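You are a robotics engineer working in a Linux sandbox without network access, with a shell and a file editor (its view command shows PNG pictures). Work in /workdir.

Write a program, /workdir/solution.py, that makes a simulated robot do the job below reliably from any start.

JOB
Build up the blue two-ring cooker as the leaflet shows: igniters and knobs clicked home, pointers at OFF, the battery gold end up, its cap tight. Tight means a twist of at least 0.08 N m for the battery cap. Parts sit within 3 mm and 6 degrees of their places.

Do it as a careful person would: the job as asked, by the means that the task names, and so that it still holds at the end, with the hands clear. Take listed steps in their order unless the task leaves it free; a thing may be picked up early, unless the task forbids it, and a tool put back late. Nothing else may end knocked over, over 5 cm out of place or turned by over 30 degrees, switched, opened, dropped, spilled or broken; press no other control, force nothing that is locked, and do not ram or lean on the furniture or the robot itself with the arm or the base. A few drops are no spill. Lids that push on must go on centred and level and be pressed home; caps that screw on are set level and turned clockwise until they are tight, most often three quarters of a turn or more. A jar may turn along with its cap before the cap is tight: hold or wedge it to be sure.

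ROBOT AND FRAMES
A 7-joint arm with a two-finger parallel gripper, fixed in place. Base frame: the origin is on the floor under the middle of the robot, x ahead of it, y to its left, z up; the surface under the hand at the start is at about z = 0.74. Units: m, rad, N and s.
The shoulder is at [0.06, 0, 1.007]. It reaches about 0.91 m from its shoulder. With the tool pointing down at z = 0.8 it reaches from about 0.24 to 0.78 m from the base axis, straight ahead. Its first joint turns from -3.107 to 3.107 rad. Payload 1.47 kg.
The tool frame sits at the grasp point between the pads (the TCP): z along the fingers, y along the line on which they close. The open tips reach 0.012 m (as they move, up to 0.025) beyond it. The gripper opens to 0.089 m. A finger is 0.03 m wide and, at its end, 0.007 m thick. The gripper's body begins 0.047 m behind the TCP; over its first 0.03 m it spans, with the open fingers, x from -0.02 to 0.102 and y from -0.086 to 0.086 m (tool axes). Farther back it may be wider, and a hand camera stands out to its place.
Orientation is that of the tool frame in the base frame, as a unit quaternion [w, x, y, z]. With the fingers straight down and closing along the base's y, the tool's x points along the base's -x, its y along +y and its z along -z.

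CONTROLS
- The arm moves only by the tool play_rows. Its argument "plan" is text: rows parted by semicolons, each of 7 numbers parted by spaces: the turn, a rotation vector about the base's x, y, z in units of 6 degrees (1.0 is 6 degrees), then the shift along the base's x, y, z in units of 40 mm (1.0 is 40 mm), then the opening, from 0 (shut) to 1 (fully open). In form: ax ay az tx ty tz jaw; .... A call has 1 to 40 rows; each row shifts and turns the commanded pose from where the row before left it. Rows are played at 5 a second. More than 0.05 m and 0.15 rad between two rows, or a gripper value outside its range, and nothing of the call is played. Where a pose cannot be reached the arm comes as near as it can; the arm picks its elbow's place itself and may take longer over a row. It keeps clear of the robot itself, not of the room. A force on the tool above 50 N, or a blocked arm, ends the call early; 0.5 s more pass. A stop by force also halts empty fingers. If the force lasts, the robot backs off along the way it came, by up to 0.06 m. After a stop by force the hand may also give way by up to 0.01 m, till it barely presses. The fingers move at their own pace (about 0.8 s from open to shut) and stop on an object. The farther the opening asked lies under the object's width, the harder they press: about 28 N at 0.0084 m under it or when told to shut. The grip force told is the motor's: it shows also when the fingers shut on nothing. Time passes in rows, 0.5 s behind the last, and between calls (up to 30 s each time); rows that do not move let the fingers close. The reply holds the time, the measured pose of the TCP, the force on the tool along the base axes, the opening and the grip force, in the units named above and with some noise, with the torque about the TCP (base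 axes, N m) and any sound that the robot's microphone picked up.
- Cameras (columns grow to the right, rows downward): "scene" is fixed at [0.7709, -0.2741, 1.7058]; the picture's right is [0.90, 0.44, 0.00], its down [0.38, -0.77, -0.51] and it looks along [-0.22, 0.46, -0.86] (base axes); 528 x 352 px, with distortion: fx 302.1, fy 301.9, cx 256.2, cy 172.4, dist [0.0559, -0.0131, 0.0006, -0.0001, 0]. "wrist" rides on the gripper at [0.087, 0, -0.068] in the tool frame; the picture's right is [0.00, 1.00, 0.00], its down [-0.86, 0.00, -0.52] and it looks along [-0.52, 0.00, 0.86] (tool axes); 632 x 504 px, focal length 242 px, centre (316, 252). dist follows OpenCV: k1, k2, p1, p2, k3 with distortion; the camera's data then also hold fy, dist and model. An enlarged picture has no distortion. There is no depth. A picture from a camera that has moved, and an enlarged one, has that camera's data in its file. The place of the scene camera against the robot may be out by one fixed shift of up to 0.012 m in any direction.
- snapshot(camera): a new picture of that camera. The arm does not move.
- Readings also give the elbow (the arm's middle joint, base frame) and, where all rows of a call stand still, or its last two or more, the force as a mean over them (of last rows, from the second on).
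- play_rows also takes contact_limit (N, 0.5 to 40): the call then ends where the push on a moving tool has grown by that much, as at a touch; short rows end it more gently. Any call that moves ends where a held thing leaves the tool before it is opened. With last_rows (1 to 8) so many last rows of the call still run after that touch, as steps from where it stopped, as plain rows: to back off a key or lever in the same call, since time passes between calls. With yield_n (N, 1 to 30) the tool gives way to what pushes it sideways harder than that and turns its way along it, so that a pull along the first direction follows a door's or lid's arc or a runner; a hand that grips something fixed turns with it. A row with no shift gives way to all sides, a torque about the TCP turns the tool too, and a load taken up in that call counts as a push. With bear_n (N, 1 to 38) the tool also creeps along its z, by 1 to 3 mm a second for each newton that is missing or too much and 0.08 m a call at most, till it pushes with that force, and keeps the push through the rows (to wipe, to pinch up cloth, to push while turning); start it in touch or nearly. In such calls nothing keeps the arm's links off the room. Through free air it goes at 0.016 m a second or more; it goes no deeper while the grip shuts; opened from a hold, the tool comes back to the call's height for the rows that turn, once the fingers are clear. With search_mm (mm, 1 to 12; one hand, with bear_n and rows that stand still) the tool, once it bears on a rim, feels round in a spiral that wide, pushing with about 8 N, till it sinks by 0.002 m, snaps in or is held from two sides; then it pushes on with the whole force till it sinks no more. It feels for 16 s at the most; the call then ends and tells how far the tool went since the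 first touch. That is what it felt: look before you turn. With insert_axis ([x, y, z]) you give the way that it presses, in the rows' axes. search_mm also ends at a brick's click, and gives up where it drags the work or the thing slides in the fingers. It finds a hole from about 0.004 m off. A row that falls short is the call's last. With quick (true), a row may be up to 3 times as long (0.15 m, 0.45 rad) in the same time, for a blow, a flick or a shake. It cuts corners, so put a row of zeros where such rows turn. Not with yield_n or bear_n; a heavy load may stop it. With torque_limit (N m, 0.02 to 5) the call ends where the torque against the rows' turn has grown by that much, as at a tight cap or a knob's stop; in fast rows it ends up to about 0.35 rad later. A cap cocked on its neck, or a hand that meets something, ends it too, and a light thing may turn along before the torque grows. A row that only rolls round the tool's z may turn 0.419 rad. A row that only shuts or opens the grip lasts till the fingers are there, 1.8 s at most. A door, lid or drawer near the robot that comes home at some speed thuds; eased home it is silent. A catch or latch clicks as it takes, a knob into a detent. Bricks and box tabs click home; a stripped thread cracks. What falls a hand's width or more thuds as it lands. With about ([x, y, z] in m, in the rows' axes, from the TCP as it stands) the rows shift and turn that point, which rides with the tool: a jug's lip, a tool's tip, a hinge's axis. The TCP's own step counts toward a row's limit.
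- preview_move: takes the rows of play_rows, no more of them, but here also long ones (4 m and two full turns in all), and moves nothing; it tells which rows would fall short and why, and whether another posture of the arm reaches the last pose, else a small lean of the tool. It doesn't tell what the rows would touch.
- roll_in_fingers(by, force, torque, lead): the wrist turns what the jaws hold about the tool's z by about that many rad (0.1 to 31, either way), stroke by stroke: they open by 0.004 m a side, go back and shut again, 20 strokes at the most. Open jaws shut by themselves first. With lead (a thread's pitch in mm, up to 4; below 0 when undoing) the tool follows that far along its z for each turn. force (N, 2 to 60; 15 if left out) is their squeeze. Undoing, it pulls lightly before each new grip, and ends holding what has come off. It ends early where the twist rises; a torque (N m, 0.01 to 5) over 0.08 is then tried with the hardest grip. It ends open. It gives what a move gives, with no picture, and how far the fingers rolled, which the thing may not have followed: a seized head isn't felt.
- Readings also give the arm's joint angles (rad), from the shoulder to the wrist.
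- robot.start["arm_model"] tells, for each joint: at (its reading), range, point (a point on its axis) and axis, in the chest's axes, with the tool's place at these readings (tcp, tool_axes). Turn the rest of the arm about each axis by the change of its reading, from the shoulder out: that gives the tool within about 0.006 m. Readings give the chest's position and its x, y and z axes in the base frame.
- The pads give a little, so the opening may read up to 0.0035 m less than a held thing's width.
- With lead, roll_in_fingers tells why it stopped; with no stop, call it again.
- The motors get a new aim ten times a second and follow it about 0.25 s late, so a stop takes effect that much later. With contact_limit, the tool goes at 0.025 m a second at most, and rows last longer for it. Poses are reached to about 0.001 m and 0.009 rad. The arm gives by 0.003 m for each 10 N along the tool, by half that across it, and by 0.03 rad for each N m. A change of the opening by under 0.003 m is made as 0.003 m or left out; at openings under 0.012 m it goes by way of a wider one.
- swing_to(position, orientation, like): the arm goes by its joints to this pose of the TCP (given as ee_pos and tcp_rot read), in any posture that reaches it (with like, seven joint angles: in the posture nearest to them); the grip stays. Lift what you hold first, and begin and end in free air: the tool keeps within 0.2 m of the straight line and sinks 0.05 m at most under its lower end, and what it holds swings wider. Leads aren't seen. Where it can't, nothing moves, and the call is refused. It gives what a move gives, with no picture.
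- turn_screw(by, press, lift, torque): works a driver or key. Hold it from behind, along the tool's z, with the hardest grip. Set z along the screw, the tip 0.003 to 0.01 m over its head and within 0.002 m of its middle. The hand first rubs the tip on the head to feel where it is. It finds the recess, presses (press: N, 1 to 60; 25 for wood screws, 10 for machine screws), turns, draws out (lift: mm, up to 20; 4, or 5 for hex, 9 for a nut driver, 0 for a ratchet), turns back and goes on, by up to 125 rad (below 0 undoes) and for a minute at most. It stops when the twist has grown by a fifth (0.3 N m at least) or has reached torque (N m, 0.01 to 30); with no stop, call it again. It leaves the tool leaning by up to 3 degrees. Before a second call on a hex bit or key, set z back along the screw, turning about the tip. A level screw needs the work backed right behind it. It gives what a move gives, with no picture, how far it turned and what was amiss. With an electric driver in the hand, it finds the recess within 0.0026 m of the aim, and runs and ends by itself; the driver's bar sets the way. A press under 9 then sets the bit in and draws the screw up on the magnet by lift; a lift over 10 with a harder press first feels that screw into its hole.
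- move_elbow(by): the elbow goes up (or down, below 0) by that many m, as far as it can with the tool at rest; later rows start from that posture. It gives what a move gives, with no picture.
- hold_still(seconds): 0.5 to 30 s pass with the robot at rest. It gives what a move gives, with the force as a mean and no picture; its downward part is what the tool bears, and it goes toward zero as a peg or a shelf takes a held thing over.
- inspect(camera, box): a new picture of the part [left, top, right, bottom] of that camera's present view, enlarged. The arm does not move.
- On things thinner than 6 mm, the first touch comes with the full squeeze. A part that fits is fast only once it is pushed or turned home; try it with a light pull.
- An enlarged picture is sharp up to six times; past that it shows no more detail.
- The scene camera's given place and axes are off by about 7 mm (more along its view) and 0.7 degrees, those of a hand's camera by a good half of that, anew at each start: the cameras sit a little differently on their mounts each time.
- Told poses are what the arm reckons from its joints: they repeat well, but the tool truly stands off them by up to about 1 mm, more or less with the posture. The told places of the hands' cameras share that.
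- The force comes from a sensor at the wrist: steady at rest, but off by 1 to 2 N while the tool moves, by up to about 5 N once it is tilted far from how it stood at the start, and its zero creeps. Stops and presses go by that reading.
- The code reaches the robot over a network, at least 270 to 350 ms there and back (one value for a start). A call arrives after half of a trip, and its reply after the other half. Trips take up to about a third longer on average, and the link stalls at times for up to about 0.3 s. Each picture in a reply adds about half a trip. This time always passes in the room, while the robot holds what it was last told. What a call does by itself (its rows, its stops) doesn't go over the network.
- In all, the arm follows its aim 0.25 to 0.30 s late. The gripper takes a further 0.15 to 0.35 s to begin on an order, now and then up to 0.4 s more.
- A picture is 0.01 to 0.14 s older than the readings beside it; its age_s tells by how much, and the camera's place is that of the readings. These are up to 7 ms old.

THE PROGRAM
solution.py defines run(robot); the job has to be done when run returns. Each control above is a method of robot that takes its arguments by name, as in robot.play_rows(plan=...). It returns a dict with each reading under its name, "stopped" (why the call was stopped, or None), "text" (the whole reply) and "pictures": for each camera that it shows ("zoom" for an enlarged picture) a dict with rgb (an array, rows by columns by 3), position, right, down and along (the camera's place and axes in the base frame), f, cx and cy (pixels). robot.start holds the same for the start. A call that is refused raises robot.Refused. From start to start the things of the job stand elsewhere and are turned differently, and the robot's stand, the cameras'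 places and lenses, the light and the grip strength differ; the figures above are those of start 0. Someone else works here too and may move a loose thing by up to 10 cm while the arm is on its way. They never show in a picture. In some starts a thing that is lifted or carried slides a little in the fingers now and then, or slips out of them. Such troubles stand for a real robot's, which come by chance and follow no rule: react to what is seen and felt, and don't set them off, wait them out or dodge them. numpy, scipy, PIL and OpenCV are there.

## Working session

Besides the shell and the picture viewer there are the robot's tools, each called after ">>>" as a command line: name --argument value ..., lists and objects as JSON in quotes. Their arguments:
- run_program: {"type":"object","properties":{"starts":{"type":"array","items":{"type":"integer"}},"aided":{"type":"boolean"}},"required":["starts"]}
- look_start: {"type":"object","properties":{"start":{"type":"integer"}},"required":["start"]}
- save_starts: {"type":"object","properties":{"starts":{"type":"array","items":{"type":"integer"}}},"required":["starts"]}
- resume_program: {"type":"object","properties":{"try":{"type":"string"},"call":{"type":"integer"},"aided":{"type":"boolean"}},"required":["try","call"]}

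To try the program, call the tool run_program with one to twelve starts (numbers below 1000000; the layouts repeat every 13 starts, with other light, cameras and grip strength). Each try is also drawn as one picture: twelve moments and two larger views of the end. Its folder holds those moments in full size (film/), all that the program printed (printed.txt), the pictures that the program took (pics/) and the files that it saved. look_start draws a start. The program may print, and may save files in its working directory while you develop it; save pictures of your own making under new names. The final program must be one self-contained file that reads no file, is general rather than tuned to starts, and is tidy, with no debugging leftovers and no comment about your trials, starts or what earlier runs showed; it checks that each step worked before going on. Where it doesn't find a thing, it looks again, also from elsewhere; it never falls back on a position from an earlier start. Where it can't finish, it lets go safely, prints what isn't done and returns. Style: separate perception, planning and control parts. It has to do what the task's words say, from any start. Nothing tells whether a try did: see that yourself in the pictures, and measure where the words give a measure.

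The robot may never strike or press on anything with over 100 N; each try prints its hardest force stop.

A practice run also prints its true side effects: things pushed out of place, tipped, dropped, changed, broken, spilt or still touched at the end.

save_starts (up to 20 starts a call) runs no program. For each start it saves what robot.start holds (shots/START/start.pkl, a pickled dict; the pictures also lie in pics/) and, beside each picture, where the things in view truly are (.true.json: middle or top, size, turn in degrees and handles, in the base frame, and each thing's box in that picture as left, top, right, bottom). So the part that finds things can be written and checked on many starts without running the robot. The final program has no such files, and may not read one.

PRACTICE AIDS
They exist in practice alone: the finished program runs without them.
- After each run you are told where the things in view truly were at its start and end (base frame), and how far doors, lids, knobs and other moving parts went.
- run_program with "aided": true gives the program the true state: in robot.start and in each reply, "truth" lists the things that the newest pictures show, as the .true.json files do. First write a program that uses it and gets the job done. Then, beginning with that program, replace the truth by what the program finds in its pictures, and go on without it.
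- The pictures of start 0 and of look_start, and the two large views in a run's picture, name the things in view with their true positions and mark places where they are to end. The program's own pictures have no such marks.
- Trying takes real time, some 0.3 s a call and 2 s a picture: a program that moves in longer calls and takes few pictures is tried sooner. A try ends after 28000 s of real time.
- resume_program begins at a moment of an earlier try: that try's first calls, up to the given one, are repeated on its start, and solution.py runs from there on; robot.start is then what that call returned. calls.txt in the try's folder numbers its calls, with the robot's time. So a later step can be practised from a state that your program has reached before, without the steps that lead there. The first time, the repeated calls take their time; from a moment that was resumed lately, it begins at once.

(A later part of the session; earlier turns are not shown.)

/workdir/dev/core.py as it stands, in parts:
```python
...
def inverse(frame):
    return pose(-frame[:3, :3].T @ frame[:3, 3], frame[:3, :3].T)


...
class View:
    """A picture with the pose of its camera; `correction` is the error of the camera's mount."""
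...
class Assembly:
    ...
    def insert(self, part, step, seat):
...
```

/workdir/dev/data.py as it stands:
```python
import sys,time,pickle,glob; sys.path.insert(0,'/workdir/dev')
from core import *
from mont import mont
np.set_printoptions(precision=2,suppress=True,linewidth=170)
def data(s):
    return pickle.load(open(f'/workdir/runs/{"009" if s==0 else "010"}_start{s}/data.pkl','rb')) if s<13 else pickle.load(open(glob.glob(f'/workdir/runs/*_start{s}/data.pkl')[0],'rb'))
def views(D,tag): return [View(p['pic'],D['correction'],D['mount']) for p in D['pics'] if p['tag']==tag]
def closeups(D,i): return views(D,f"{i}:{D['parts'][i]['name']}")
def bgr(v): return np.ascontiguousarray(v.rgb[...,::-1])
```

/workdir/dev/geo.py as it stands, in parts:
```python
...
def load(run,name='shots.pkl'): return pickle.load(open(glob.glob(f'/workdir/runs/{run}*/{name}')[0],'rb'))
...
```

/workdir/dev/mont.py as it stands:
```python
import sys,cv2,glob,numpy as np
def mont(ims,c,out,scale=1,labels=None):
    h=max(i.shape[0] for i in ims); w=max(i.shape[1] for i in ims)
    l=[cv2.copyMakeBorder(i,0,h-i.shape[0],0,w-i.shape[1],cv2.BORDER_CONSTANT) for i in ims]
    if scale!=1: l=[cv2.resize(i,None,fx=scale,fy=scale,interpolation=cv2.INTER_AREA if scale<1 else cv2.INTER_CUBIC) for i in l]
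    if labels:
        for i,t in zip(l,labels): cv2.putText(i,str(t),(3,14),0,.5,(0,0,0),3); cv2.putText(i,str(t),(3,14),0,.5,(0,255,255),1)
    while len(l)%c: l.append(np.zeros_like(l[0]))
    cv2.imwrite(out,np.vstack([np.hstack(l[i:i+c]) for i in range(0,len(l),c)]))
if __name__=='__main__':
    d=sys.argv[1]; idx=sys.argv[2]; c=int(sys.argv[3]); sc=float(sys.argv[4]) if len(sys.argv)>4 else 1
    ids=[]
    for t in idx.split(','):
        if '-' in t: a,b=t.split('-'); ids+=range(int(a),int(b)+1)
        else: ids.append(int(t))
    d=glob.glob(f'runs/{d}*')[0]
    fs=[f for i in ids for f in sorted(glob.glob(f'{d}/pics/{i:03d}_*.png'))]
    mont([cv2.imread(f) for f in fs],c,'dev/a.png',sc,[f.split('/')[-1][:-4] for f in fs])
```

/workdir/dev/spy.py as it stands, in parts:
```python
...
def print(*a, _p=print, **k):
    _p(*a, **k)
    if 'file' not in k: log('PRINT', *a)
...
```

```bash
cd /workdir/runs && for s in 4 5 6; do echo "## $s"; grep -v -e 'swing$' -e ' bear ' 012_start$s/log.txt | cut -c1-420 | sed 's/| *joint angles.*chest axes[^|]*//' ; done | grep -v -e '^tcp_rot' -e '^joint' -e '^elbow' -e '^chest' -e '^ee_pos' -e '^clock' | cut -c1-230
```

```text
## 4
[35] calibrated 19 0.18 [ 0.1 -0.8 10.2] [455.1 284.5 804.3]
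[65] ===== 10 battery clock 113.6
[72] measure battery e 0.68 c 0.76 moved [-0.  -0.3 -0. ] <est-true [ 0.4 -0.2  0.5] tilt 2/0>
[72] move seat cost 1.2 w 14 tilt 2
[76] hover e 0.66 shift [ 0.  -0.2  0. ] <est-true [ 0.4 -0.4  0.5] tilt 1/0>
[79] at grasp False [ 0.3 -0.4 -0.5] [-0.1  0.1 -0.1]
[80] gripped gap 14.1 of 14.0 [-0.1  0.2 -0.1]
[85] hold e 0.66 shift(tool) [-1.  -0.1 -0.5] turn [-0.1  1.9 -0. ] before <est-true [ 2.2 -0.2 -0.1] tilt 0/2> after <est-true [ 1.2 -0.   0.4] tilt 2/2>
[85] fixture [-0.3 -0.5 -0. ]
[89] inserted [-0.5  0.7  0.9] lift 0.0 [-0.8 -0.2  0.5]
[95] pushed [-0.5  0.9  0.8] [-0.1  0.1  0.5]
[103] seated? e 0.70 [ 0.5 -0.1 -0.4] tilt 0.3 <est-true [ 1.1  0.  -0.1] tilt 0/0> <est-true [0.6 0.1 0.4] tilt 0/0>
[103] ===== 11 battery cap clock 213.5
[109] measure battery cap e 0.70 c 0.75 moved [-0.4  0.  -0. ] <est-true [1.2 0.1 0.4] tilt 0/0>
[109] move seat cost 0.1 w 29 tilt 0
[113] hover e 0.64 shift [ 0.4  0.1 -0.2] <est-true [1.5 0.2 0.2] tilt 0/0>
[116] at grasp False [ 0.1 -0.  -1. ] [ 0.1  0.1 -0.2]
[117] gripped gap 28.9 of 29.2 [-0.2  0.   0.2]
[122] hold e 0.52 shift(tool) [-1.  -0.1 -0.4] turn [0. 1. 0.] before <est-true [ 1.8  1.  -0.3] tilt 0/1> after <est-true [1.  0.3 0.1] tilt 1/1>
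[122] fixture [-0.  -0.5 -0. ]
[129] inserted [-0.6 -0.1  6.8] lift 0.0 [-1.  -0.3 -0.1]
[135] pushed [-0.6 -0.3  6.8] [-0.4  0.1 -0.4]
[136] clock: 307.0
ft_force: [0.1, -0.1, 0.2]
mean force: [0.0, -0.23, 0.18]
ft_torque: [0.02, 0.02, -0.01]
finger_gap: 0.0441
grasp_force: 0.1
fingers rolled: 12.008
strokes: 5
[144] seated? e 0.74 [ 0.7 -0.6  2.3] tilt 0.5 <est-true [ 1.4 -0.5  0.1] tilt 0/0> <est-true [ 0.6  0.1 -2.2] tilt 0/0>
[144] ===== 12 left knob clock 317.8
[150] measure knob e 0.64 c 1.00 moved [ 0.2 -0.1 -0.6] <est-true [ 0.8 -0.   0.1] tilt 0/0>
[150] move seat cost 0.0 w 10 tilt 0
[154] hover e 0.63 shift [-0.2  0.   0.1] <est-true [0.6 0.  0.1] tilt 0/0>
[157] at grasp False [0.5 0.6 0.3] [ 0.  -0.3  0.1]
[158] gripped gap 12.0 of 10.4 [ 0.1 -0.2  0.3]
[163] hold e 0.62 shift(tool) [-1.5 -0.2 -0. ] turn [-0.6  0.4  0.5] before <est-true [ 2.1  1.1 -0.4] tilt 0/1> after <est-true [ 0.9  0.2 -0.4] tilt 1/1>
[163] fixture [ 1.  -0.8 -0. ]
[169] inserted [ 0.9  0.8 11. ] lift 0.0 [ 0.2 -0.5  0.2]
[175] pushed [ 1.3  1.3 11. ] [ 0.1 -0.3  0.1]
[184] press touch [-0.   0.5 14.7] [-0.2  0.1  0.6]
[198] pressed [-1.6  0.2 14.4] [0.  0.1 0.8] 0
[205] seated? e 0.21 [3.9 1.5 7.3] tilt 7.1 <est-true [-2.9 -2.3  0.7] tilt 7/35> <est-true [-6.8 -3.8 -6.7] tilt 0/35>
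[205] ===== 13 right knob clock 413.7
[211] measure knob e 0.64 c 0.97 moved [ 0.1 -0.  -0.7] <est-true [ 1.8 -0.1 -0. ] tilt 1/0>
[211] move seat cost 0.0 w 10 tilt 1
[215] hover e 0.59 shift [-0.2  0.5 -0. ] <est-true [ 1.6  0.4 -0. ] tilt 1/0>
[218] at grasp False [-0.1 -0.1  0.1] [-0.1  0.2  0.3]
[219] gripped gap 12.0 of 10.4 [0.  0.1 0.5]
[224] hold e 0.64 shift(tool) [-1.1 -0.3 -0.4] turn [0.3 0.8 0.5] before <est-true [ 1.8  0.3 -0.2] tilt 0/1> after <est-true [ 0.8 -0.3  0.1] tilt 1/1>
[224] fixture [ 0.  -0.1 -0. ]
[227] inserted [-0.1 -0.1  9.6] lift 0.0 [-0.1 -0.1  0.2]
[234] pushed [ 0.1 -0.5  9.6] [ 0.1  0.  -0.1]
[243] press touch [-0.2  0.1  1.4] [ 0.4 -0.1  0.6]
[249] SOUND heard: snap ['heard']
[250] pressed [0.5 0.1 0.2] [-0.2 -0.3  2.8] 1
[257] seated? e 0.36 [ 0.5 -0.3  6.4] tilt 5.7 <est-true [ 1.5 -0.4  6.8] tilt 6/0> <est-true [ 1.  -0.1  0.3] tilt 0/0>
[257] cpu 44.13
## 5
[35] calibrated 28 0.23 [-2.5  1.8 -4.8] [453.7 283.9 804.4]
[65] ===== 10 battery clock 114.2
[71] measure battery e 0.67 c 0.84 moved [ 0.3  0.2 -1.8] <est-true [-0.4  0.2 -0.3] tilt 90/90>
[71] move rest cost 6.2 w 14 tilt 0
[76] hover e 0.76 shift [-0.4 -0.8  0.1] <est-true [-0.8 -0.6 -0.2] tilt 89/90>
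[79] at grasp False [ 0.7  0.2 -0.4] [-0.6 -0.2  0.2]
[80] gripped gap 13.9 of 14.0 [-0.5  0.1  0. ]
[85] hold e 0.77 shift(tool) [ 0.7  0.3 -0.2] turn [-0.  -0.3  0.1] before <est-true [ 0.3 -2.8 -0.3] tilt 90/91> after <est-true [ 0.6 -2.1 -0.1] tilt 90/91>
[88] set down [-0.1  0.3 -0.2] [0.2 0.  0.5]
[96] measure battery e 0.73 c 0.87 moved [-2.   0.6 -0.2] <est-true [-0.7 -0.6 -0. ] tilt 90/90>
[96] move seat cost 3.1 w 14 tilt 68
[100] hover e 0.82 shift [ 0.3 -0.2 -0.1] <est-true [-0.5 -0.8 -0.1] tilt 90/90>
[103] at grasp False [-0.3  1.1  0.7] [-0.6  0.  -0.3]
[104] gripped gap 13.9 of 14.0 [-0.7  0.  -0.3]
[109] hold e 0.84 shift(tool) [-1.   0.   1.2] turn [ 0.2  0.1 -0.1] before <est-true [ 0.4 -0.7  1. ] tilt 0/1> after <est-true [ 1.4 -1.7  0.3] tilt 0/1>
[109] fixture [ 0.3 -0.3 -0. ]
[113] inserted [ 0.2 -0.3 -0.2] lift 0.0 [ 2.9 -0.3  1.6]
[118] pushed [ 0.8  0.1 -0.4] [ 2.3 -0.6  2.7]
[126] seated? e 0.69 [0.5 0.  0.3] tilt 0.3 <est-true [ 0.8 -0.5  0.7] tilt 0/0> <est-true [ 0.3 -0.6  0.4] tilt 0/0>
[126] ===== 11 battery cap clock 256.2
[132] measure battery cap e 0.65 c 1.00 moved [-0.6  0.9 -7.4] <est-true [-0.3 -0.4  0. ] tilt 90/90>
[132] move rest cost 6.3 w 29 tilt 8
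[137] hover e 0.76 shift [-0.5 -0.6  0.3] <est-true [-0.8 -1.   0.3] tilt 90/90>
[140] at grasp False [ 0.2 -0.5 -0.1] [-0.3  0.   0.4]
[141] gripped gap 28.7 of 29.2 [-0.3 -0.1  0.5]
[146] hold e 0.75 shift(tool) [ 1.2  0.3 -0.4] turn [0.  0.8 0.1] before <est-true [-1.5  1.   0.9] tilt 90/91> after <est-true [-1.1 -0.1  1.1] tilt 91/91>
[149] set down [ 0.1 -0.1 -0.3] [-0.3  0.5  0.5]
[157] measure battery cap e 0.73 c 1.00 moved [-0.3 -0.1  0. ] <est-true [-0.5  0.   0.7] tilt 90/90>
[157] move rest cost 3.7 w 29 tilt 30
[161] hover e 0.70 shift [ 0.8 -0.6 -0.1] <est-true [ 0.3 -0.6  0.7] tilt 91/90>
[164] at grasp False [-0.2 -0.7 -1. ] [-0.3  0.1 -0.2]
[165] gripped gap 28.4 of 29.2 [0.1 0.3 0.2]
[170] hold e 0.62 shift(tool) [0.5 0.3 0.2] turn [ 0.  -0.6  0. ] before <est-true [-0.4  0.4 -1.1] tilt 0/1> after <est-true [-0.4 -0.1 -0.7] tilt 0/1>
[173] set down [ 0.1  0.9 -0.8] [0.  0.  0.2]
[181] measure battery cap e 0.77 c 0.97 moved [-0.4 -0.1  1.4] <est-true [-0.1 -0.5  0.5] tilt 0/0>
[181] move seat cost 0.1 w 29 tilt 0
[185] hover e 0.75 shift [ 0.2 -0.6 -0.1] <est-true [ 0.  -1.1  0.4] tilt 0/0>
[188] at grasp False [ 0.9 -0.1 -0.1] [ 0.   0.  -0.4]
[189] gripped gap 28.7 of 29.2 [ 0.  -0.1 -0.3]
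[194] hold e 0.56 shift(tool) [0.7 0.3 0.4] turn [0.1 0.4 0. ] before <est-true [-0.7 -1.2  0.6] tilt 0/0> after <est-true [ 0.  -0.9  0.2] tilt 1/0>
[194] fixture [-0.2 -0.7 -0. ]
[197] inserted [0.3 0.7 6. ] lift 0.0 [0.3 0.6 0.1]
[201] pushed [0.3 0.9 5.9] [ 0.5 -0.4  0.5]
[202] clock: 437.9
ft_force: [0.0, -0.1, -0.3]
mean force: [-0.07, -0.18, -0.38]
ft_torque: [0.01, 0.0, 0.0]
finger_gap: 0.0435
grasp_force: 0.2
fingers rolled: 12.008
strokes: 5
[210] seated? e 0.75 [-0.4  0.1  2.8] tilt 0.5 <est-true [-0.1 -0.5  0.7] tilt 1/0> <est-true [ 0.3 -0.6 -2.1] tilt 0/0>
[210] ===== 12 left knob clock 450.1
[216] measure knob e 0.68 c 1.00 moved [ 0.  -0.1  0.5] <est-true [-0.6 -0.4  0.8] tilt 1/0>
[216] move seat cost 0.0 w 10 tilt 1
[221] hover e 0.67 shift [ 0.1  0.5 -0.1] <est-true [-0.5  0.2  0.7] tilt 1/0>
[224] at grasp False [-0.5  1.3 -0. ] [-0.3  0.1  0.1]
[225] gripped gap 12.1 of 10.4 [-0.3  0.   0.3]
[230] hold e 0.66 shift(tool) [-1.1  0.2  1. ] turn [-0.1  0.1  0.9] before <est-true [0.  0.1 1. ] tilt 0/0> after <est-true [-0.6 -0.7  0. ] tilt 0/0>
[230] fixture [-0.  -0.8 -0. ]
[234] inserted [0.1 0.1 0.8] lift 0.0 [0.1 0.4 0.6]
[238] pushed [0.3 0.3 0.8] [-0.3  0.2  0.8]
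[245] press touch [-0.1 -0.2  0.8] [-0.2  0.4  0.4]
[251] SOUND heard: snap ['heard']
[252] pressed [ 0.  -0.1 -0.5] [-1.  -0.6  2.4] 1
[259] seated? e 0.67 [ 0.  -0.4  0.2] tilt 0.5 <est-true [ 0.1 -0.7  0.6] tilt 0/0> <est-true [ 0.1 -0.3  0.4] tilt 0/0>
[259] ===== 13 right knob clock 538.1
[265] measure knob e 0.61 c 0.95 moved [-0.1 -0.4  0.6] <est-true [-0.9 -0.1  0.6] tilt 29/30>
[265] move seat cost 0.9 w 10 tilt 33
[269] hover e 0.58 shift [-0.1 -0.  -0.1] <est-true [-1.1 -0.2  0.5] tilt 29/30>
[272] at grasp False [ 0.2 -0.3 -0.1] [ 0.  -0.3  0.2]
[273] gripped gap 12.1 of 10.4 [ 0.1 -0.3  0.3]
[278] hold e 0.59 shift(tool) [0.3 0.2 1.6] turn [-0.4  1.9 -0.3] before <est-true [-0.7 -0.8  2.5] tilt 0/2> after <est-true [-0.8 -1.2  0.9] tilt 2/2>
[278] fixture [-0.6 -0.1 -0. ]
[285] inserted [0.2 0.1 3. ] lift 0.0 [ 0.8  0.3 -0.4]
[291] pushed [0.  0.3 0.8] [2.2 0.8 0.2]
[300] press touch [ 0.5 -0.1  0.9] [-0.1  0.5  0.2]
[308] SOUND heard: snap ['heard']
[309] pressed [ 0.9  0.1 -0.4] [0.3 0.5 0.2] 2
[316] seated? e 0.66 [-0.5  0.4 -0.1] tilt 0.9 <est-true [-0.  -0.5  0.3] tilt 1/0> <est-true [ 0.4 -0.9  0.4] tilt 0/0>
[316] cpu 58.31
## 6
[44] calibrated 23 0.2 [ 4.3  0.3 -7.1] [372.6 -70.2 804.5]
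[74] ===== 10 battery clock 125.4
[80] measure battery e 0.73 c 0.89 moved [ 0.5 -0.  -0.1] <est-true [ 0.3 -1.1  0.4] tilt 90/90>
[80] move rest cost 10.1 w 14 tilt 27
[88] hover e 0.64 shift [0.2 0.3 0. ] <est-true [ 0.6 -0.8  0.5] tilt 90/90>
[91] at grasp False [-0.4 -0.   0.2] [-0.1 -0.2  0.2]
[92] gripped gap 14.0 of 14.0 [0.  0.  0.2]
[97] hold e 0.65 shift(tool) [0.2 0.3 0. ] turn [ 0.1  1.4 -0.2] before <est-true [1.1 0.  1. ] tilt 90/89> after <est-true [0.8 0.  1. ] tilt 89/89>
[100] set down [ 0.3 -0.1  0.5] [-0.5  0.1  0.9]
[108] measure battery e 0.69 c 0.89 moved [ 1.  -1.9  0.1] <est-true [ 1.  -0.2  1.1] tilt 90/90>
[108] move seat cost 3.5 w 14 tilt 60
[112] hover e 0.78 shift [-0.2 -1.2 -0.1] <est-true [ 0.7 -1.4  0.9] tilt 90/90>
[115] at grasp False [0.1 0.9 0.1] [0.1 0.  0.2]
[116] gripped gap 14.0 of 14.0 [0.1 0.2 0.1]
[121] hold e 0.79 shift(tool) [ 0.2 -0.6  0.3] turn [ 1.3  0.3 -0.8] before <est-true [-0.4 -0.6  1.9] tilt 0/2> after <est-true [ 0.2 -0.5  1.6] tilt 2/2>
[121] fixture [-0.6  0.7 -0. ]
[128] inserted [-0.2 -0.4  3.3] lift 3.68 [0.1 0.2 0.2]
[128] pushed [-0.2 -0.4  3.3] [0.1 0.2 0.2]
[136] seated? e 0.67 [-0.6 -0.1  0.2] tilt 0.5 <est-true [ 1.  -0.4  0.8] tilt 0/0> <est-true [ 1.6 -0.2  0.5] tilt 0/0>
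[136] ===== 11 battery cap clock 278.6
[143] measure battery cap e 0.72 c 0.88 moved [-0.1 -0.8  1.4] <est-true [ 0.6 -0.7  0.3] tilt 0/0>
[143] move seat cost 1.6 w 29 tilt 0
[148] hover e 0.68 shift [-0.3  0.  -0.1] <est-true [ 0.3 -0.7  0.2] tilt 0/0>
[151] at grasp False [-0.5  0.2 -0.5] [-0.1  0.4  0.1]
[152] gripped gap 28.4 of 29.2 [-0.1  0.3  0.2]
[157] hold e 0.59 shift(tool) [-0.6  0.1  0.1] turn [-0.2  0.2 -0. ] before <est-true [0.9 0.3 0.6] tilt 0/1> after <est-true [1.4 0.7 0.5] tilt 0/1>
[157] fixture [ 0.3  0.4 -0. ]
[163] inserted [-0.5  0.4  6.1] lift 0.0 [0.2 0.1 0.2]
[167] pushed [-0.5  0.4  6. ] [0.2 0.1 0.5]
[168] clock: 401.0
ft_force: [0.1, -0.1, 0.3]
mean force: [0.07, -0.06, 0.23]
ft_torque: [0.01, 0.01, 0.0]
finger_gap: 0.0435
grasp_force: 0.0
fingers rolled: 12.008
strokes: 5
[176] seated? e 0.76 [-0.5 -0.2  2.7] tilt 0.4 <est-true [ 0.1 -0.4  0.7] tilt 0/0> <est-true [ 0.6 -0.2 -2. ] tilt 0/0>
[176] ===== 12 left knob clock 411.3
[186] measure knob e 0.69 c 0.88 moved [-0.3  0.5 -0.9] <est-true [0.3 0.1 0.4] tilt 0/0>
[186] move seat cost 1.9 w 10 tilt 30
[190] hover e 0.68 shift [ 1.  -1.2  0.1] <est-true [ 1.3 -1.1  0.5] tilt 0/0>
[193] at grasp False [ 0.6  0.6 -0.9] [-0.2  0.3  0.3]
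[194] gripped gap 12.0 of 10.4 [ 0.1 -0.1  0.2]
[199] hold e 0.64 shift(tool) [ 1.   0.  -1.1] turn [-0.2  0.9  0.1] before <est-true [-0.9 -0.7  0.7] tilt 0/0> after <est-true [ 0.6 -0.8  1.2] tilt 1/0>
[199] fixture [-1.3 -0.9  0. ]
[205] inserted [-0.1 -0.1  9.8] lift 0.0 [0.2 0.4 0.1]
[211] pushed [0.6 0.4 1.7] [-0.4  0.1  0.7]
[220] press touch [-0.3  0.2  1.2] [-0.1  0.   0. ]
[224] SOUND heard: snap ['heard']
[225] pressed [-0.1  0.4 -0.3] [-0.9 -0.2  2.6] 1
[232] seated? e 0.70 [-0.5 -0.5 -0.5] tilt 1.7 <est-true [ 0.1 -0.3 -0. ] tilt 2/0> <est-true [0.6 0.3 0.5] tilt 0/0>
[232] ===== 13 right knob clock 512.2
[238] measure knob e 0.65 c 0.96 moved [ 0.6  0.2 -0. ] <est-true [ 1.  -0.5  0.2] tilt 1/0>
[238] move seat cost 0.7 w 10 tilt 15
[242] hover e 0.63 shift [-0.6 -0.5  0.1] <est-true [ 0.4 -1.   0.3] tilt 1/0>
[245] at grasp False [-0.2 -0.3  0.1] [-0.1  0.2  0.2]
[246] gripped gap 12.0 of 10.4 [ 0.  -0.1  0.1]
[251] hold e 0.65 shift(tool) [-0.6  0.1 -0.1] turn [-0.5  1.   1.1] before <est-true [ 0.4 -0.  -0. ] tilt 0/1> after <est-true [-0.2 -0.2  0.2] tilt 1/1>
[251] fixture [-0.6  0.2  0. ]
[257] inserted [-0.6  0.1  9. ] lift 0.0 [-0.8  0.1  0.7]
[261] pushed [-1.1  0.5  9.1] [-0.4  0.1  0.1]
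[270] press touch [ 0.1 -0.2  1.2] [0.4 0.  0.3]
[274] SOUND heard: snap ['heard']
[275] pressed [ 0.9 -0.4 -0.1] [ 0.1 -0.2  0.2] 2
[282] seated? e 0.41 [-1.6 -0.2  3.9] tilt 13.3 <est-true [-1.1 -0.9  4.4] tilt 13/0> <est-true [ 0.6 -0.7  0.5] tilt 0/0>
[282] cpu 49.53
```

```bash
cd /workdir/runs && for s in 1 3 9; do echo "## $s"; grep -v -e 'swing$' -e ' bear ' -e 'at grasp False' -e '\] hover' 012_start$s/log.txt | sed 's/<est-true/</g; s/  */ /g' | cut -c1-170; done | grep -v -e 'measure.*e 0\.[5-9].*moved \[ *-\?[01]\.' 
```

```text
## 1
[20] calibrated 18 0.35 [ 0.9 -0.6 -1.1] [454.9 213.8 804.7]
[54] ===== 2 left mixing tube clock 94.5
[60] move seat cost 0.9 w 16 tilt 15
[68] gripped gap 16.0 of 16.1 [ 0.1 0. -0.1]
[73] hold e 0.70 shift(tool) [-1.4 0.2 -0.2] turn [0.2 0.1 0. ] before < [ 1.7 -0.2 1.4] tilt 0/0> after < [0.4 0.3 1.2] tilt 1/0>
[73] fixture [-0.9 -0.9 0. ]
[77] inserted [-0.6 0.2 5.6] lift 0.0 [-0.6 -0.1 0.5]
[86] pushed [-0.9 0.4 -0.2] [-2.6 -0.1 1.3]
[94] seated? e 0.79 [ 0.2 -1.2 -0.2] tilt 0.1 < [0.4 0.4 0.6] tilt 0/0> < [0.1 1.6 0.9] tilt 0/0>
[94] ===== 3 right mixing tube clock 194.2
[100] measure mixing tube e 0.31 c 0.00 moved [-1.8 0.4 -3.1] < [-376.7 364.9 -72.7] tilt 88/0>
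[115] measure mixing tube e 0.35 c 0.00 moved [-6. -4.2 3.1] < [-402. 342. -70.] tilt 88/0>
[121] measure mixing tube e 0.35 c 0.00 moved [ 3.6 5.7 11.8] < [-294.6 450.3 -69.6] tilt 95/0>
[127] PRINT right mixing tube: no way to take it was found
[135] measure mixing tube e 0.39 c 0.00 moved [-0.4 -1.1 -4. ] < [-459. 281.7 -85.6] tilt 80/0>
[135] PRINT right mixing tube: no way to take it was found
[143] measure mixing tube e 0.26 c 0.00 moved [-1.7 -4.2 15.7] < [-460.7 277.5 -69.9] tilt 103/0>
[158] measure mixing tube e 0.17 c 0.00 moved [ 2.2 6.8 -3.5] < [-264.8 303.6 -71.4] tilt 89/0>
[164] measure mixing tube e 0.26 c 0.00 moved [-0.5 4.3 9.6] < [-534. 182.3 -70.9] tilt 84/0>
[170] measure mixing tube e 0.37 c 0.00 moved [-7.6 10.5 11.5] < [-411.1 350.5 -69.1] tilt 109/0>
[210] move seat cost 1.2 w 16 tilt 0
[218] gripped gap 16.0 of 16.1 [ 0.1 0.1 -0.1]
[223] hold e 0.73 shift(tool) [-0.1 0.3 -0.3] turn [-0.3 0.3 -0. ] before < [1.1 0.2 0.6] tilt 0/0> after < [1.4 0.2 0.9] tilt 0/0>
[223] fixture [-0.8 -0.3 0. ]
[226] inserted [-0.1 -0.3 5.5] lift 0.46 [-0.2 -0.3 0. ]
[228] pushed [ 0. -0.4 0.7] [ 0. -0.1 0. ]
[236] seated? e 0.80 [-0.8 -0. -0.5] tilt 0.1 < [0.9 0.1 0.4] tilt 0/0> < [1.7 0.2 0.9] tilt 0/0>
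[236] ===== 4 large crown clock 453.6
[246] move seat cost 0.2 w 58 tilt 0
[254] gripped gap 57.6 of 58.4 [0. 0.1 0.3]
[259] hold e 0.55 shift(tool) [-1.1 0.2 -0.8] turn [-0.1 0.2 0. ] before < [ 1.5 -0.3 0.7] tilt 0/0> after < [ 0.4 -0.3 1.5] tilt 0/0>
[259] fixture [-0.3 -0.9 0. ]
[264] inserted [ 0.2 -0.2 10.3] lift 0.0 [ 1.3 -0.6 -0.1]
[271] pushed [ 2. -0.4 6.7] [ 2.4 0. -0.1]
[279] seated? e 0.60 [-0. -0.7 -0.7] tilt 0.2 < [ 1.1 -0. 0.3] tilt 0/0> < [1.1 0.6 0.9] tilt 0/0>
[279] ===== 5 small crown clock 534.5
[285] move seat cost 0.3 w 44 tilt 19
[293] gripped gap 43.6 of 44.4 [0.2 0. 0. ]
[298] hold e 0.55 shift(tool) [-1.3 0.2 -0.9] turn [-0.1 0.4 0. ] before < [ 2. 1.1 -0.3] tilt 0/0> after < [1.5 0.2 0.8] tilt 1/0>
[298] fixture [-0.8 -0.4 0. ]
[303] inserted [ 0.3 0.2 10. ] lift 0.0 [ 0.4 0.4 -2. ]
[313] pushed [0.4 0.4 2.8] [ 0.6 0.3 -1.7]
[321] seated? e 0.62 [-0.4 -0.1 -0.3] tilt 0.1 < [0.3 0.1 0.6] tilt 0/0> < [0.7 0.2 0.9] tilt 0/0>
[321] ===== 6 large burner cap clock 608.0
[327] move seat cost 0.7 w 58 tilt 0
[335] gripped gap 58.0 of 58.2 [-0.1 -0.2 0.1]
[340] hold e 0.63 shift(tool) [-0.2 0.2 -0.4] turn [ 0.1 0.6 -0. ] before < [1. 0.4 0.7] tilt 0/0> after < [0.9 0.2 1.1] tilt 1/0>
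[340] fixture [-0.2 -0.9 0. ]
[344] inserted [ 0.3 -0.1 4.6] lift 0.0 [ 0. -0.1 -0.1]
[350] pushed [-0.6 -0.9 2.3] [0. 0. 0.1]
[358] seated? e 0.79 [ 0.4 -1.5 -0.1] tilt 0.2 < [0.5 0.1 0.9] tilt 0/0> < [0.1 1.6 1. ] tilt 0/0>
[358] ===== 7 small burner cap clock 677.8
[364] move seat cost 0.8 w 44 tilt 1
[372] gripped gap 43.6 of 44.2 [ 0. -0.2 0.2]
[377] hold e 0.65 shift(tool) [-1.2 0.2 -0.5] turn [ 0.2 0.8 -0. ] before < [-0.5 0.9 1.1] tilt 0/1> after < [0.6 0.8 1.6] tilt 1/1>
[377] fixture [ 0.3 0.1 -0. ]
[383] inserted [ 0.2 -0.7 0.5] lift 0.47 [0. 0.2 0.2]
[383] pushed [ 0.2 -0.7 0.5] [0. 0.2 0.2]
[391] seated? e 0.76 [ 0.4 -0.3 -0.9] tilt 0.3 < [1.1 0.8 0.1] tilt 0/0> < [0.7 1.2 1. ] tilt 0/0>
[391] ===== 8 left pan support clock 743.0
[397] move seat cost 0.0 w 5 tilt 1
[406] gripped gap 6.0 of 5.2 [-0.1 -0.1 0.3]
[411] hold e 0.60 shift(tool) [-1. 0.2 -1.4] turn [0. 0. 0.1] before < [ 0.2 -1.2 -0.4] tilt 0/0> after < [ 0. -0.4 1.1] tilt 0/0>
[411] fixture [ 0.2 -1.4 -0. ]
[417] inserted [-0.6 0.4 -0.8] lift 0.0 [-1.1 0. 3.3]
[422] pushed [-0.3 0.4 -0.6] [-0.3 -0.2 3.4]
[430] seated? e 0.64 [ 0.6 -1.2 -1.3] tilt 0.2 < [0.8 0.4 1.2] tilt 0/0> < [0.1 1.6 2.5] tilt 0/0>
[430] ===== 9 right pan support clock 823.2
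[436] move seat cost 0.0 w 5 tilt 8
[444] gripped gap 6.0 of 5.2 [-1.1 0.5 0. ]
[446] PREVIEW would fall short: row 1, 2, 3 (row 1: the arm is stretched; short by 0.143 m and 0.0 rad; another posture of the arm reaches the last pose)
[452] hold e 0.62 shift(tool) [-1.2 0.2 -0.4] turn [ 0. -0.3 0. ] before < [2.1 0.6 1.2] tilt 0/0> after < [0.9 0.4 1.4] tilt 0/0>
[452] fixture [ 0.6 -0.7 -0. ]
[456] inserted [-1.4 -0. 0.4] lift 0.0 [-0.7 0. 0.4]
[463] pushed [-1.6 0.1 -0.2] [-1.6 0. 0.5]
[471] seated? e 0.65 [ 0.2 -0.2 -1.4] tilt 0.1 < [ 0.9 -0. 1.1] tilt 0/0> < [0.7 0.2 2.5] tilt 0/0>
[471] cpu 85.33
## 3
[38] calibrated 26 0.15 [ 5.3 3.1 -8.3] [454.5 143. 804.5]
[68] ===== 2 left mixing tube clock 143.7
[74] move rest cost 6.1 w 16 tilt 23
[82] gripped gap 15.7 of 16.1 [0.4 0.1 0.1]
[87] hold e 0.82 shift(tool) [-0.2 0.2 -0.6] turn [0.1 1.3 0.3] before < [ 0.6 -0.1 -0.3] tilt 180/1> after < [ 0. -0.4 -0.2] tilt 179/1>
[90] set down [ 0.1 0.3 -1. ] [0.3 0.2 0.9]
[98] move seat cost 0.9 w 16 tilt 15
[107] gripped gap 16.0 of 16.1 [0.2 0. 0.2]
[112] hold e 0.73 shift(tool) [-0.5 0.3 0. ] turn [-0.4 -0.2 -0.1] before < [-0.2 -0.3 0.4] tilt 180/1> after < [-0.6 -0.6 0.2] tilt 180/1>
[112] fixture [-0.8 -1.3 -0. ]
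[119] inserted [-0.7 0.4 5.2] lift 0.0 [-0.6 0.3 0.5]
[127] pushed [-1. 0.2 -0.9] [-2.1 -0.1 1.1]
[135] seated? e 0.84 [ 0. -1.1 0. ] tilt 180.0 < [-0. -0.3 0.7] tilt 180/0> < [-0.1 0.8 0.6] tilt 0/0>
[135] ===== 3 right mixing tube clock 308.7
[141] move rest cost 7.9 w 16 tilt 23
[149] gripped gap 15.7 of 16.1 [0.4 0.5 0.5]
[155] hold e 0.82 shift(tool) [-0.1 0.2 -0.6] turn [0.1 0.2 0.2] before < [-0.1 0.2 -0.3] tilt 180/180> after < [-0.6 -0. -0.2] tilt 180/180>
[158] set down [-0.4 0.3 -0.9] [-0.5 -0.4 1.6]
[166] move seat cost 1.2 w 16 tilt 0
[174] gripped gap 16.0 of 16.1 [0. 0.4 0.3]
[180] hold e 0.70 shift(tool) [-0.1 0.2 -0.7] turn [ 0.6 0.3 -0. ] before < [0.9 0.3 0. ] tilt 0/180> after < [0.8 0.5 0.7] tilt 1/180>
[180] fixture [-1.1 0.3 0. ]
[187] inserted [0.2 0.2 5.4] lift 0.0 [-0.5 0.4 -0.3]
[195] pushed [0.3 0.4 0. ] [-0.3 0.2 0. ]
[203] seated? e 0.81 [-0.8 -0.1 0.2] tilt 0.0 < [0.5 0.1 0.9] tilt 0/180> < [1.3 0.2 0.6] tilt 0/180>
[203] ===== 4 large crown clock 452.0
[209] move seat cost 0.2 w 58 tilt 0
[218] gripped gap 58.0 of 58.4 [0.2 0.1 0.4]
[223] hold e 0.55 shift(tool) [-0.8 0.2 0.1] turn [-0. 0.2 0. ] before < [-0.1 -0.4 1.4] tilt 0/0> after < [-0.3 0.3 1.4] tilt 0/0>
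[223] fixture [-0.5 -0.7 0. ]
[229] inserted [-0.3 0.7 0.1] lift 0.0 [0.3 0.3 2.3]
[232] pushed [ 0. 1. -0.4] [-0.4 -0.2 3.1]
[240] seated? e 0.67 [ 0. -0.7 0. ] tilt 0.2 < [-0. 0.1 0.7] tilt 0/0> < [-0.1 0.8 0.7] tilt 0/0>
[240] ===== 5 small crown clock 521.2
[246] move seat cost 0.2 w 44 tilt 0
[254] gripped gap 43.6 of 44.4 [-0.6 -0.5 2.1]
[259] hold e 0.57 shift(tool) [-0. 0.3 0.1] turn [-0.2 -0.5 -0. ] before < [-0.2 0.2 1.2] tilt 0/1> after < [-0.2 -0.1 1.2] tilt 1/1>
[259] fixture [-1.1 -0.4 0. ]
[265] inserted [0.4 0.3 1.3] lift 0.0 [0.2 0. 1.2]
[273] pushed [-0.1 0.3 -1. ] [ 0.3 -0.1 0.8]
[281] seated? e 0.70 [-0.4 -0.2 -1. ] tilt 0.3 < [-0. -0. -0.3] tilt 0/0> < [0.3 0.2 0.7] tilt 0/0>
[281] ===== 6 large burner cap clock 596.5
[287] move seat cost 1.0 w 58 tilt 0
[295] gripped gap 58.0 of 58.2 [0.5 0.7 0.1]
[300] hold e 0.65 shift(tool) [ 0.1 0.2 -0.1] turn [ 0.1 0.2 -0. ] before < [0.8 0.8 0.3] tilt 0/0> after < [0.7 1. 0.5] tilt 0/0>
[300] fixture [ 0.2 -0.1 -0. ]
[303] inserted [-0. -0.6 0.5] lift 0.17 [-0.1 0. 0.2]
[304] pushed [-0.1 -0.6 0.4] [ 0.1 -0.1 1.2]
[312] seated? e 0.79 [-0. -0.7 -0.3] tilt 0.2 < [0.9 0.1 0.5] tilt 0/0> < [0.9 0.8 0.8] tilt 0/0>
[312] ===== 7 small burner cap clock 655.0
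[318] move seat cost 0.6 w 44 tilt 0
[326] gripped gap 43.6 of 44.2 [-0.3 0.1 0.3]
[331] hold e 0.69 shift(tool) [-0.7 0.2 -0.5] turn [-0.1 0.6 0. ] before < [1.3 0.1 0.3] tilt 0/0> after < [ 0.8 -0.4 0.8] tilt 1/0>
[331] fixture [-1.2 -0.1 -0. ]
[335] inserted [0. 0.1 0.8] lift 0.73 [-0.1 0.3 0.3]
[335] pushed [0. 0.1 0.8] [-0.1 0.3 0.3]
[343] seated? e 0.77 [ 0. 0.5 -0.4] tilt 0.3 < [ 0.4 -0.3 0.4] tilt 0/0> < [ 0.3 -0.8 0.8] tilt 0/0>
[343] ===== 8 left pan support clock 711.0
[349] move seat cost 0.0 w 5 tilt 0
[357] gripped gap 5.9 of 5.2 [-1.3 0.9 -0.2]
[362] hold e 0.62 shift(tool) [-1.2 0.3 -0.5] turn [ 0.1 -0.1 0.1] before < [ 0.1 -1.6 0.9] tilt 0/0> after < [-0.2 -0.4 1.4] tilt 0/0>
[362] fixture [-0.5 -1. -0. ]
[368] inserted [ 0.4 0.3 -0.2] lift 0.0 [-0.5 0.4 1.6]
[373] pushed [ 0.2 0.2 -0.7] [-0.4 -0.1 1.3]
[381] seated? e 0.64 [ 0.4 -0.7 -0.8] tilt 0.1 < [0.3 0.1 1.4] tilt 0/0> < [-0.1 0.8 2.2] tilt 0/0>
[381] ===== 9 right pan support clock 781.4
[387] move seat cost 0.1 w 5 tilt 8
[395] gripped gap 5.9 of 5.2 [-0.4 0.1 0.1]
[398] STOP play_rows stopped in row 9: the held thing left the tool; the commanded pose is now the measured one
[402] PRINT right pan support: the fingers are empty
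[410] measure pan support e 0.14 c 0.07 moved [ 7.1 -1.9 -17.9] < [ 124.8 -119.7 14.7] tilt 9/0>
[425] measure pan support e 0.11 c 0.14 moved [ 5.9 8.7 12.9] < [130.7 -29.1 16.9] tilt 13/0>
[431] measure pan support e 0.09 c 0.24 moved [-9.9 -7.1 6.7] < [ -22.6 -199.2 12.2] tilt 9/0>
[437] measure pan support e 0.06 c 0.01 moved [-3.3 3. 4.5] < [ 256.8 -212.4 -53.1] tilt 7/0>
[473] move seat cost 0.0 w 5 tilt 0
[481] gripped gap 5.9 of 5.2 [-0.1 0.2 -0.2]
[486] hold e 0.24 shift(tool) [1.2 0.1 1.3] turn [0.6 0.7 0.3] before < [-0.1 -2.3 4.9] tilt 0/4> after < [-0.2 -3.5 3.6] tilt 1/4>
[486] fixture [-0.4 0.3 -0. ]
[492] inserted [-0.3 -0.7 2. ] lift 0.0 [ 0. -0.9 -0.6]
[499] pushed [-0.5 -1.2 -1.6] [ 0.1 -1.3 -0.4]
[507] seated? e 0.65 [-0.7 0.7 -1.4] tilt 0.1 < [-0.3 -0.1 0.9] tilt 0/0> < [ 0.3 -0.8 2.2] tilt 0/0>
[507] cpu 109.73
## 9
[35] calibrated 31 0.18 [ 2.3 -0.6 -2.3] [454.5 212.8 804.9]
[65] ===== 2 left mixing tube clock 128.8
[71] move seat cost 0.9 w 16 tilt 15
[79] gripped gap 0.0 of 16.1 [ 0.1 -0.2 0.2]
[79] PRINT left mixing tube: the fingers did not close on it as they should
[87] measure mixing tube e 0.05 c 0.00 moved [-9.6 -8.3 -2.6] < [-67.4 49. -1.7] tilt 92/0>
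[102] move seat cost 0.9 w 16 tilt 15
[111] gripped gap 15.6 of 16.1 [ 0.3 0.5 -0.2]
[116] hold e 0.60 shift(tool) [-0.7 -0.3 0.3] turn [ 0.1 -0.2 0. ] before < [ 0.9 -1.8 2.4] tilt 0/1> after < [ 0.2 -1.6 1.9] tilt 0/1>
[116] fixture [-1.3 -1.1 0. ]
[123] inserted [ 0.1 0.8 -0. ] lift 0.0 [-0.6 0.8 1. ]
[129] pushed [ 0.1 0.9 -0. ] [-0.3 -0.5 0.9]
[137] seated? e 0.81 [-0.1 -1.2 0.3] tilt 0.1 < [ 0.1 -0.6 1.4] tilt 0/0> < [0.2 0.5 1.1] tilt 0/0>
[137] ===== 3 right mixing tube clock 298.5
[143] move rest cost 5.9 w 16 tilt 23
[151] gripped gap 16.1 of 16.1 [ 0.4 -0.1 0.1]
[157] hold e 0.80 shift(tool) [-0.4 -0.2 -0.4] turn [-0.1 0.5 -0.3] before < [ 0.6 -1.3 1.2] tilt 179/1> after < [ 0.3 -1.8 0.9] tilt 180/1>
[160] set down [-0. 0.2 -0.2] [ 0. -0.3 0.4]
[168] move seat cost 1.2 w 16 tilt 0
[176] gripped gap 15.6 of 16.1 [-0.7 -0.4 -0.5]
[181] hold e 0.75 shift(tool) [-0. -0.3 -0.1] turn [ 0.2 0.1 -0. ] before < [ 0.8 -1.2 2.2] tilt 1/0> after < [ 0.7 -0.9 2.3] tilt 0/0>
[181] fixture [-1.4 -0.2 0. ]
[188] inserted [-0.2 0.9 0.2] lift 0.0 [-2.2 0.9 1.9]
[195] pushed [-0.1 0.8 0.2] [-0.5 2.1 2. ]
[203] seated? e 0.76 [-0.8 -0.1 0.4] tilt 0.0 < [ 0.6 -0.4 1.5] tilt 0/0> < [ 1.4 -0.3 1.1] tilt 0/0>
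[203] ===== 4 large crown clock 426.2
[209] move seat cost 0.2 w 58 tilt 0
[217] gripped gap 57.6 of 58.4 [-0.3 0.1 0.8]
[222] hold e 0.58 shift(tool) [-0.1 -0.3 -0.4] turn [0. 0.5 0. ] before < [ 0.4 -1.3 1.5] tilt 0/1> after < [ 0.1 -1.1 1.8] tilt 0/1>
[222] fixture [-0.7 -1. 0. ]
[227] inserted [-0.2 -0.4 10.2] lift 0.0 [-0.9 -1.7 -1.2]
[236] pushed [ 0.6 -0.2 9.5] [-0.1 -1.6 -2.4]
[244] seated? e 0.53 [-0.8 -0.5 0.3] tilt 0.1 < [ 0.4 -0.9 1.4] tilt 0/0> < [ 1.2 -0.5 1.1] tilt 0/0>
[244] ===== 5 small crown clock 496.6
[250] move seat cost 0.2 w 44 tilt 0
[258] gripped gap 43.2 of 44.4 [0.6 0. 0. ]
[263] hold e 0.55 shift(tool) [-0.8 -0.3 -0.4] turn [ 0.2 -0.2 -0. ] before < [ 0.3 -0.9 0.8] tilt 0/0> after < [ 0.2 -0.1 1.1] tilt 0/0>
[263] fixture [-1.1 0.5 0. ]
[268] inserted [0.7 0.5 0.3] lift 0.0 [-0.2 0.4 2. ]
[273] pushed [0.4 0.5 0.3] [-0.3 0.7 3. ]
[281] seated? e 0.61 [-0.7 -0.4 -0.3] tilt 0.3 < [ 0.7 -0.7 0.8] tilt 0/0> < [ 1.4 -0.3 1.1] tilt 0/0>
[281] ===== 6 large burner cap clock 559.3
[287] move seat cost 1.0 w 58 tilt 0
[295] gripped gap 57.6 of 58.2 [0.1 0. 0.6]
[300] hold e 0.67 shift(tool) [-0.9 -0.3 2.2] turn [ 0.1 0.9 -0. ] before < [ 0.7 -1.3 4. ] tilt 1/1> after < [ 0.5 -0.4 1.8] tilt 1/1>
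[300] fixture [-1. -0.2 0. ]
[305] inserted [0. 0.5 1.3] lift 0.0 [0.4 0. 2.1]
[311] pushed [1.1 1.4 1. ] [ 0. -0.6 2.3]
[319] seated? e 0.78 [0.1 0.2 0.1] tilt 0.5 < [ 0.4 -0.3 1.3] tilt 1/0> < [ 0.2 -0.5 1.2] tilt 0/0>
[319] ===== 7 small burner cap clock 627.4
[325] move seat cost 0.8 w 44 tilt 0
[333] gripped gap 43.2 of 44.2 [ 0.2 -0.4 0. ]
[338] hold e 0.69 shift(tool) [-0.2 -0.3 -0.3] turn [ 0.1 1.2 -0. ] before < [ 0.9 -1.4 1.9] tilt 1/1> after < [ 0.8 -1.1 2.2] tilt 1/1>
[338] fixture [-1.5 -0.4 0. ]
[341] inserted [0.6 0.2 1.5] lift 0.39 [0.7 1. 1. ]
[351] pushed [0.7 0.1 1.1] [0.5 1.9 3.1]
[359] seated? e 0.79 [-0.8 -1.4 0.3] tilt 0.1 < [ 0.6 -0.7 1.5] tilt 0/0> < [1.4 0.7 1.2] tilt 0/0>
[359] ===== 8 left pan support clock 696.1
[365] move seat cost 0.0 w 5 tilt 0
[373] gripped gap 6.0 of 5.2 [-0.9 0.9 0.5]
[378] hold e 0.30 shift(tool) [ 1.4 0. -1.4] turn [ 0.2 -1.6 0.1] before < [-0.4 -3.1 6.2] tilt 0/4> after < [-0.4 -4.5 7.6] tilt 1/4>
[378] fixture [0.2 0.2 0. ]
[384] inserted [-1. 0.7 3.7] lift 0.0 [-0.2 2.4 -0.8]
[389] pushed [-0.3 1.8 3.4] [-0.9 0.7 -0.4]
[397] seated? e 0.64 [-0.2 0.1 -1. ] tilt 0.1 < [ 0. -0.3 1.7] tilt 0/0> < [ 0.2 -0.5 2.7] tilt 0/0>
[397] ===== 9 right pan support clock 765.3
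[403] move seat cost 0.1 w 5 tilt 8
[411] gripped gap 6.0 of 5.2 [-1. 1.1 0.2]
[413] PREVIEW would fall short: row 1 (row 1: the arm is stretched; short by 0.039 m and 0.0 rad; another posture of the arm reaches the last pose)
[419] hold e 0.62 shift(tool) [ 0. -0.1 -0.6] turn [ 0.2 -0.1 0.1] before < [ 1. -1.3 1.9] tilt 0/0> after < [ 1.1 -1.2 2.5] tilt 0/0>
[419] fixture [-0.6 -1.2 0. ]
[425] inserted [-0.4 1.3 -0.4] lift 0.0 [0. 2.6 2.3]
[429] pushed [-0.2 1.3 -0.3] [0. 3. 6.2]
[437] seated? e 0.64 [-1.2 -0.6 -1.1] tilt 0.1 < [ 0.2 -0.9 1.6] tilt 0/0> < [ 1.4 -0.3 2.7] tilt 0/0>
[437] cpu 71.27
```

```bash
cd /workdir/runs && grep bear 012_start4/log.txt | awk -F'[][]' '$2>=129 && $2<=135 || $2>=227 && $2<=249' | tr -s ' ' | tr '\n' ';'; echo;  grep bear 012_start6/log.txt | awk -F'[][]' '$2>=205 && $2<=211 || $2>=257 && $2<=261' | tr -s ' '| tr '\n' ';'; cd ..; python3 - <<'E'
import sys; sys.path.insert(0,'/workdir/dev')
from data import *
for s in (1,3,4,5,6,9):
    P,K=pickle.load(open(f'runs/012_start{s}/pics.pkl','rb')); st=pickle.load(open(glob.glob(f'runs/012_start{s}/state*.pkl')[0],'rb'))
    M=np.array([inverse(p['tool'])@View(dict(p['pic'],rgb=np.zeros((4,4,3),np.uint8))).told for p in P.values()])
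    print(s,len(M),'start',st['mount'][:3,3]*1000,'median',np.median(M[:,:3,3],0)*1000,'sd',M[:,:3,3].std(0)*1000)
E
```

```text
[129] bear [-1. -0.3 -0.1] 0.0;[130] bear [-1.7 -1.3 3.6] 0.0;[131] bear [-4.2 -3. 9.3] 0.0;[132] bear [-2.9 -1.9 9.9] 0.0;[133] bear [-2.9 -1.7 9.8] 0.0;[134] bear [-1.7 -1.8 10.8] -0.1;[227] bear [-0.1 -0.1 0.2] 0.0;[228] bear [-1.5 -0.8 3.8] -0.1;[229] bear [-3.9 -2. 9.3] 0.0;[230] bear [-3. -2.1 10.3] 0.0;[231] bear [-2.5 -0.8 9.6] 0.0;[232] bear [-1.4 -0.8 10.4] 0.0;[233] bear [-2.1 -1.1 12.1] 0.0;[243] bear [ 0.4 -0.1 0.6] 0.0;[244] bear [-0.1 -0.3 3.2] 0.1;[245] bear [-3.6 -2.1 9.3] 0.2;[246] bear [-3.3 -1.2 11.9] 0.3;[247] bear [-3.9 -2. 16.5] 0.4;[248] bear [-3.6 -2.4 19.3] 0.4;[249] bear [-3.4 -1.7 22.1] 1.4;
[205] bear [0.2 0.4 0.1] 0.0;[206] bear [-0.4 0.6 4.1] 0.6;[207] bear [1.8 2.4 0.9] 4.4;[208] bear [0.2 0.9 0.3] 7.7;[209] bear [-0.5 0.5 4.3] 8.2;[210] bear [-3.2 0.8 10.7] 8.4;[257] bear [-0.8 0.1 0.7] 0.0;[258] bear [-2.2 0.8 5.6] 0.1;[259] bear [-3.4 -0.1 10.2] 0.1;[260] bear [-2.9 1.7 12.1] 0.1;1 98 start [ 85.9   0.  -67.9] median [ 86.77   0.05 -68.16] sd [0.54 0.6  0.36]
3 101 start [ 86.1  -0.1 -68. ] median [ 86.59   0.07 -68.02] sd [0.45 0.44 0.27]
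4 45 start [ 86.    -0.26 -68.2 ] median [ 86.71   0.06 -68.09] sd [0.4  0.47 0.24]
5 57 start [ 87.   -0.2 -67.9] median [ 86.46   0.03 -68.02] sd [0.35 0.38 0.28]
6 49 start [ 86.36  -0.09 -67.97] median [ 86.73  -0.06 -68.02] sd [0.45 0.42 0.25]
9 81 start [ 86.3   -0.26 -68.  ] median [ 86.84   0.18 -68.03] sd [0.36 0.51 0.29]
```

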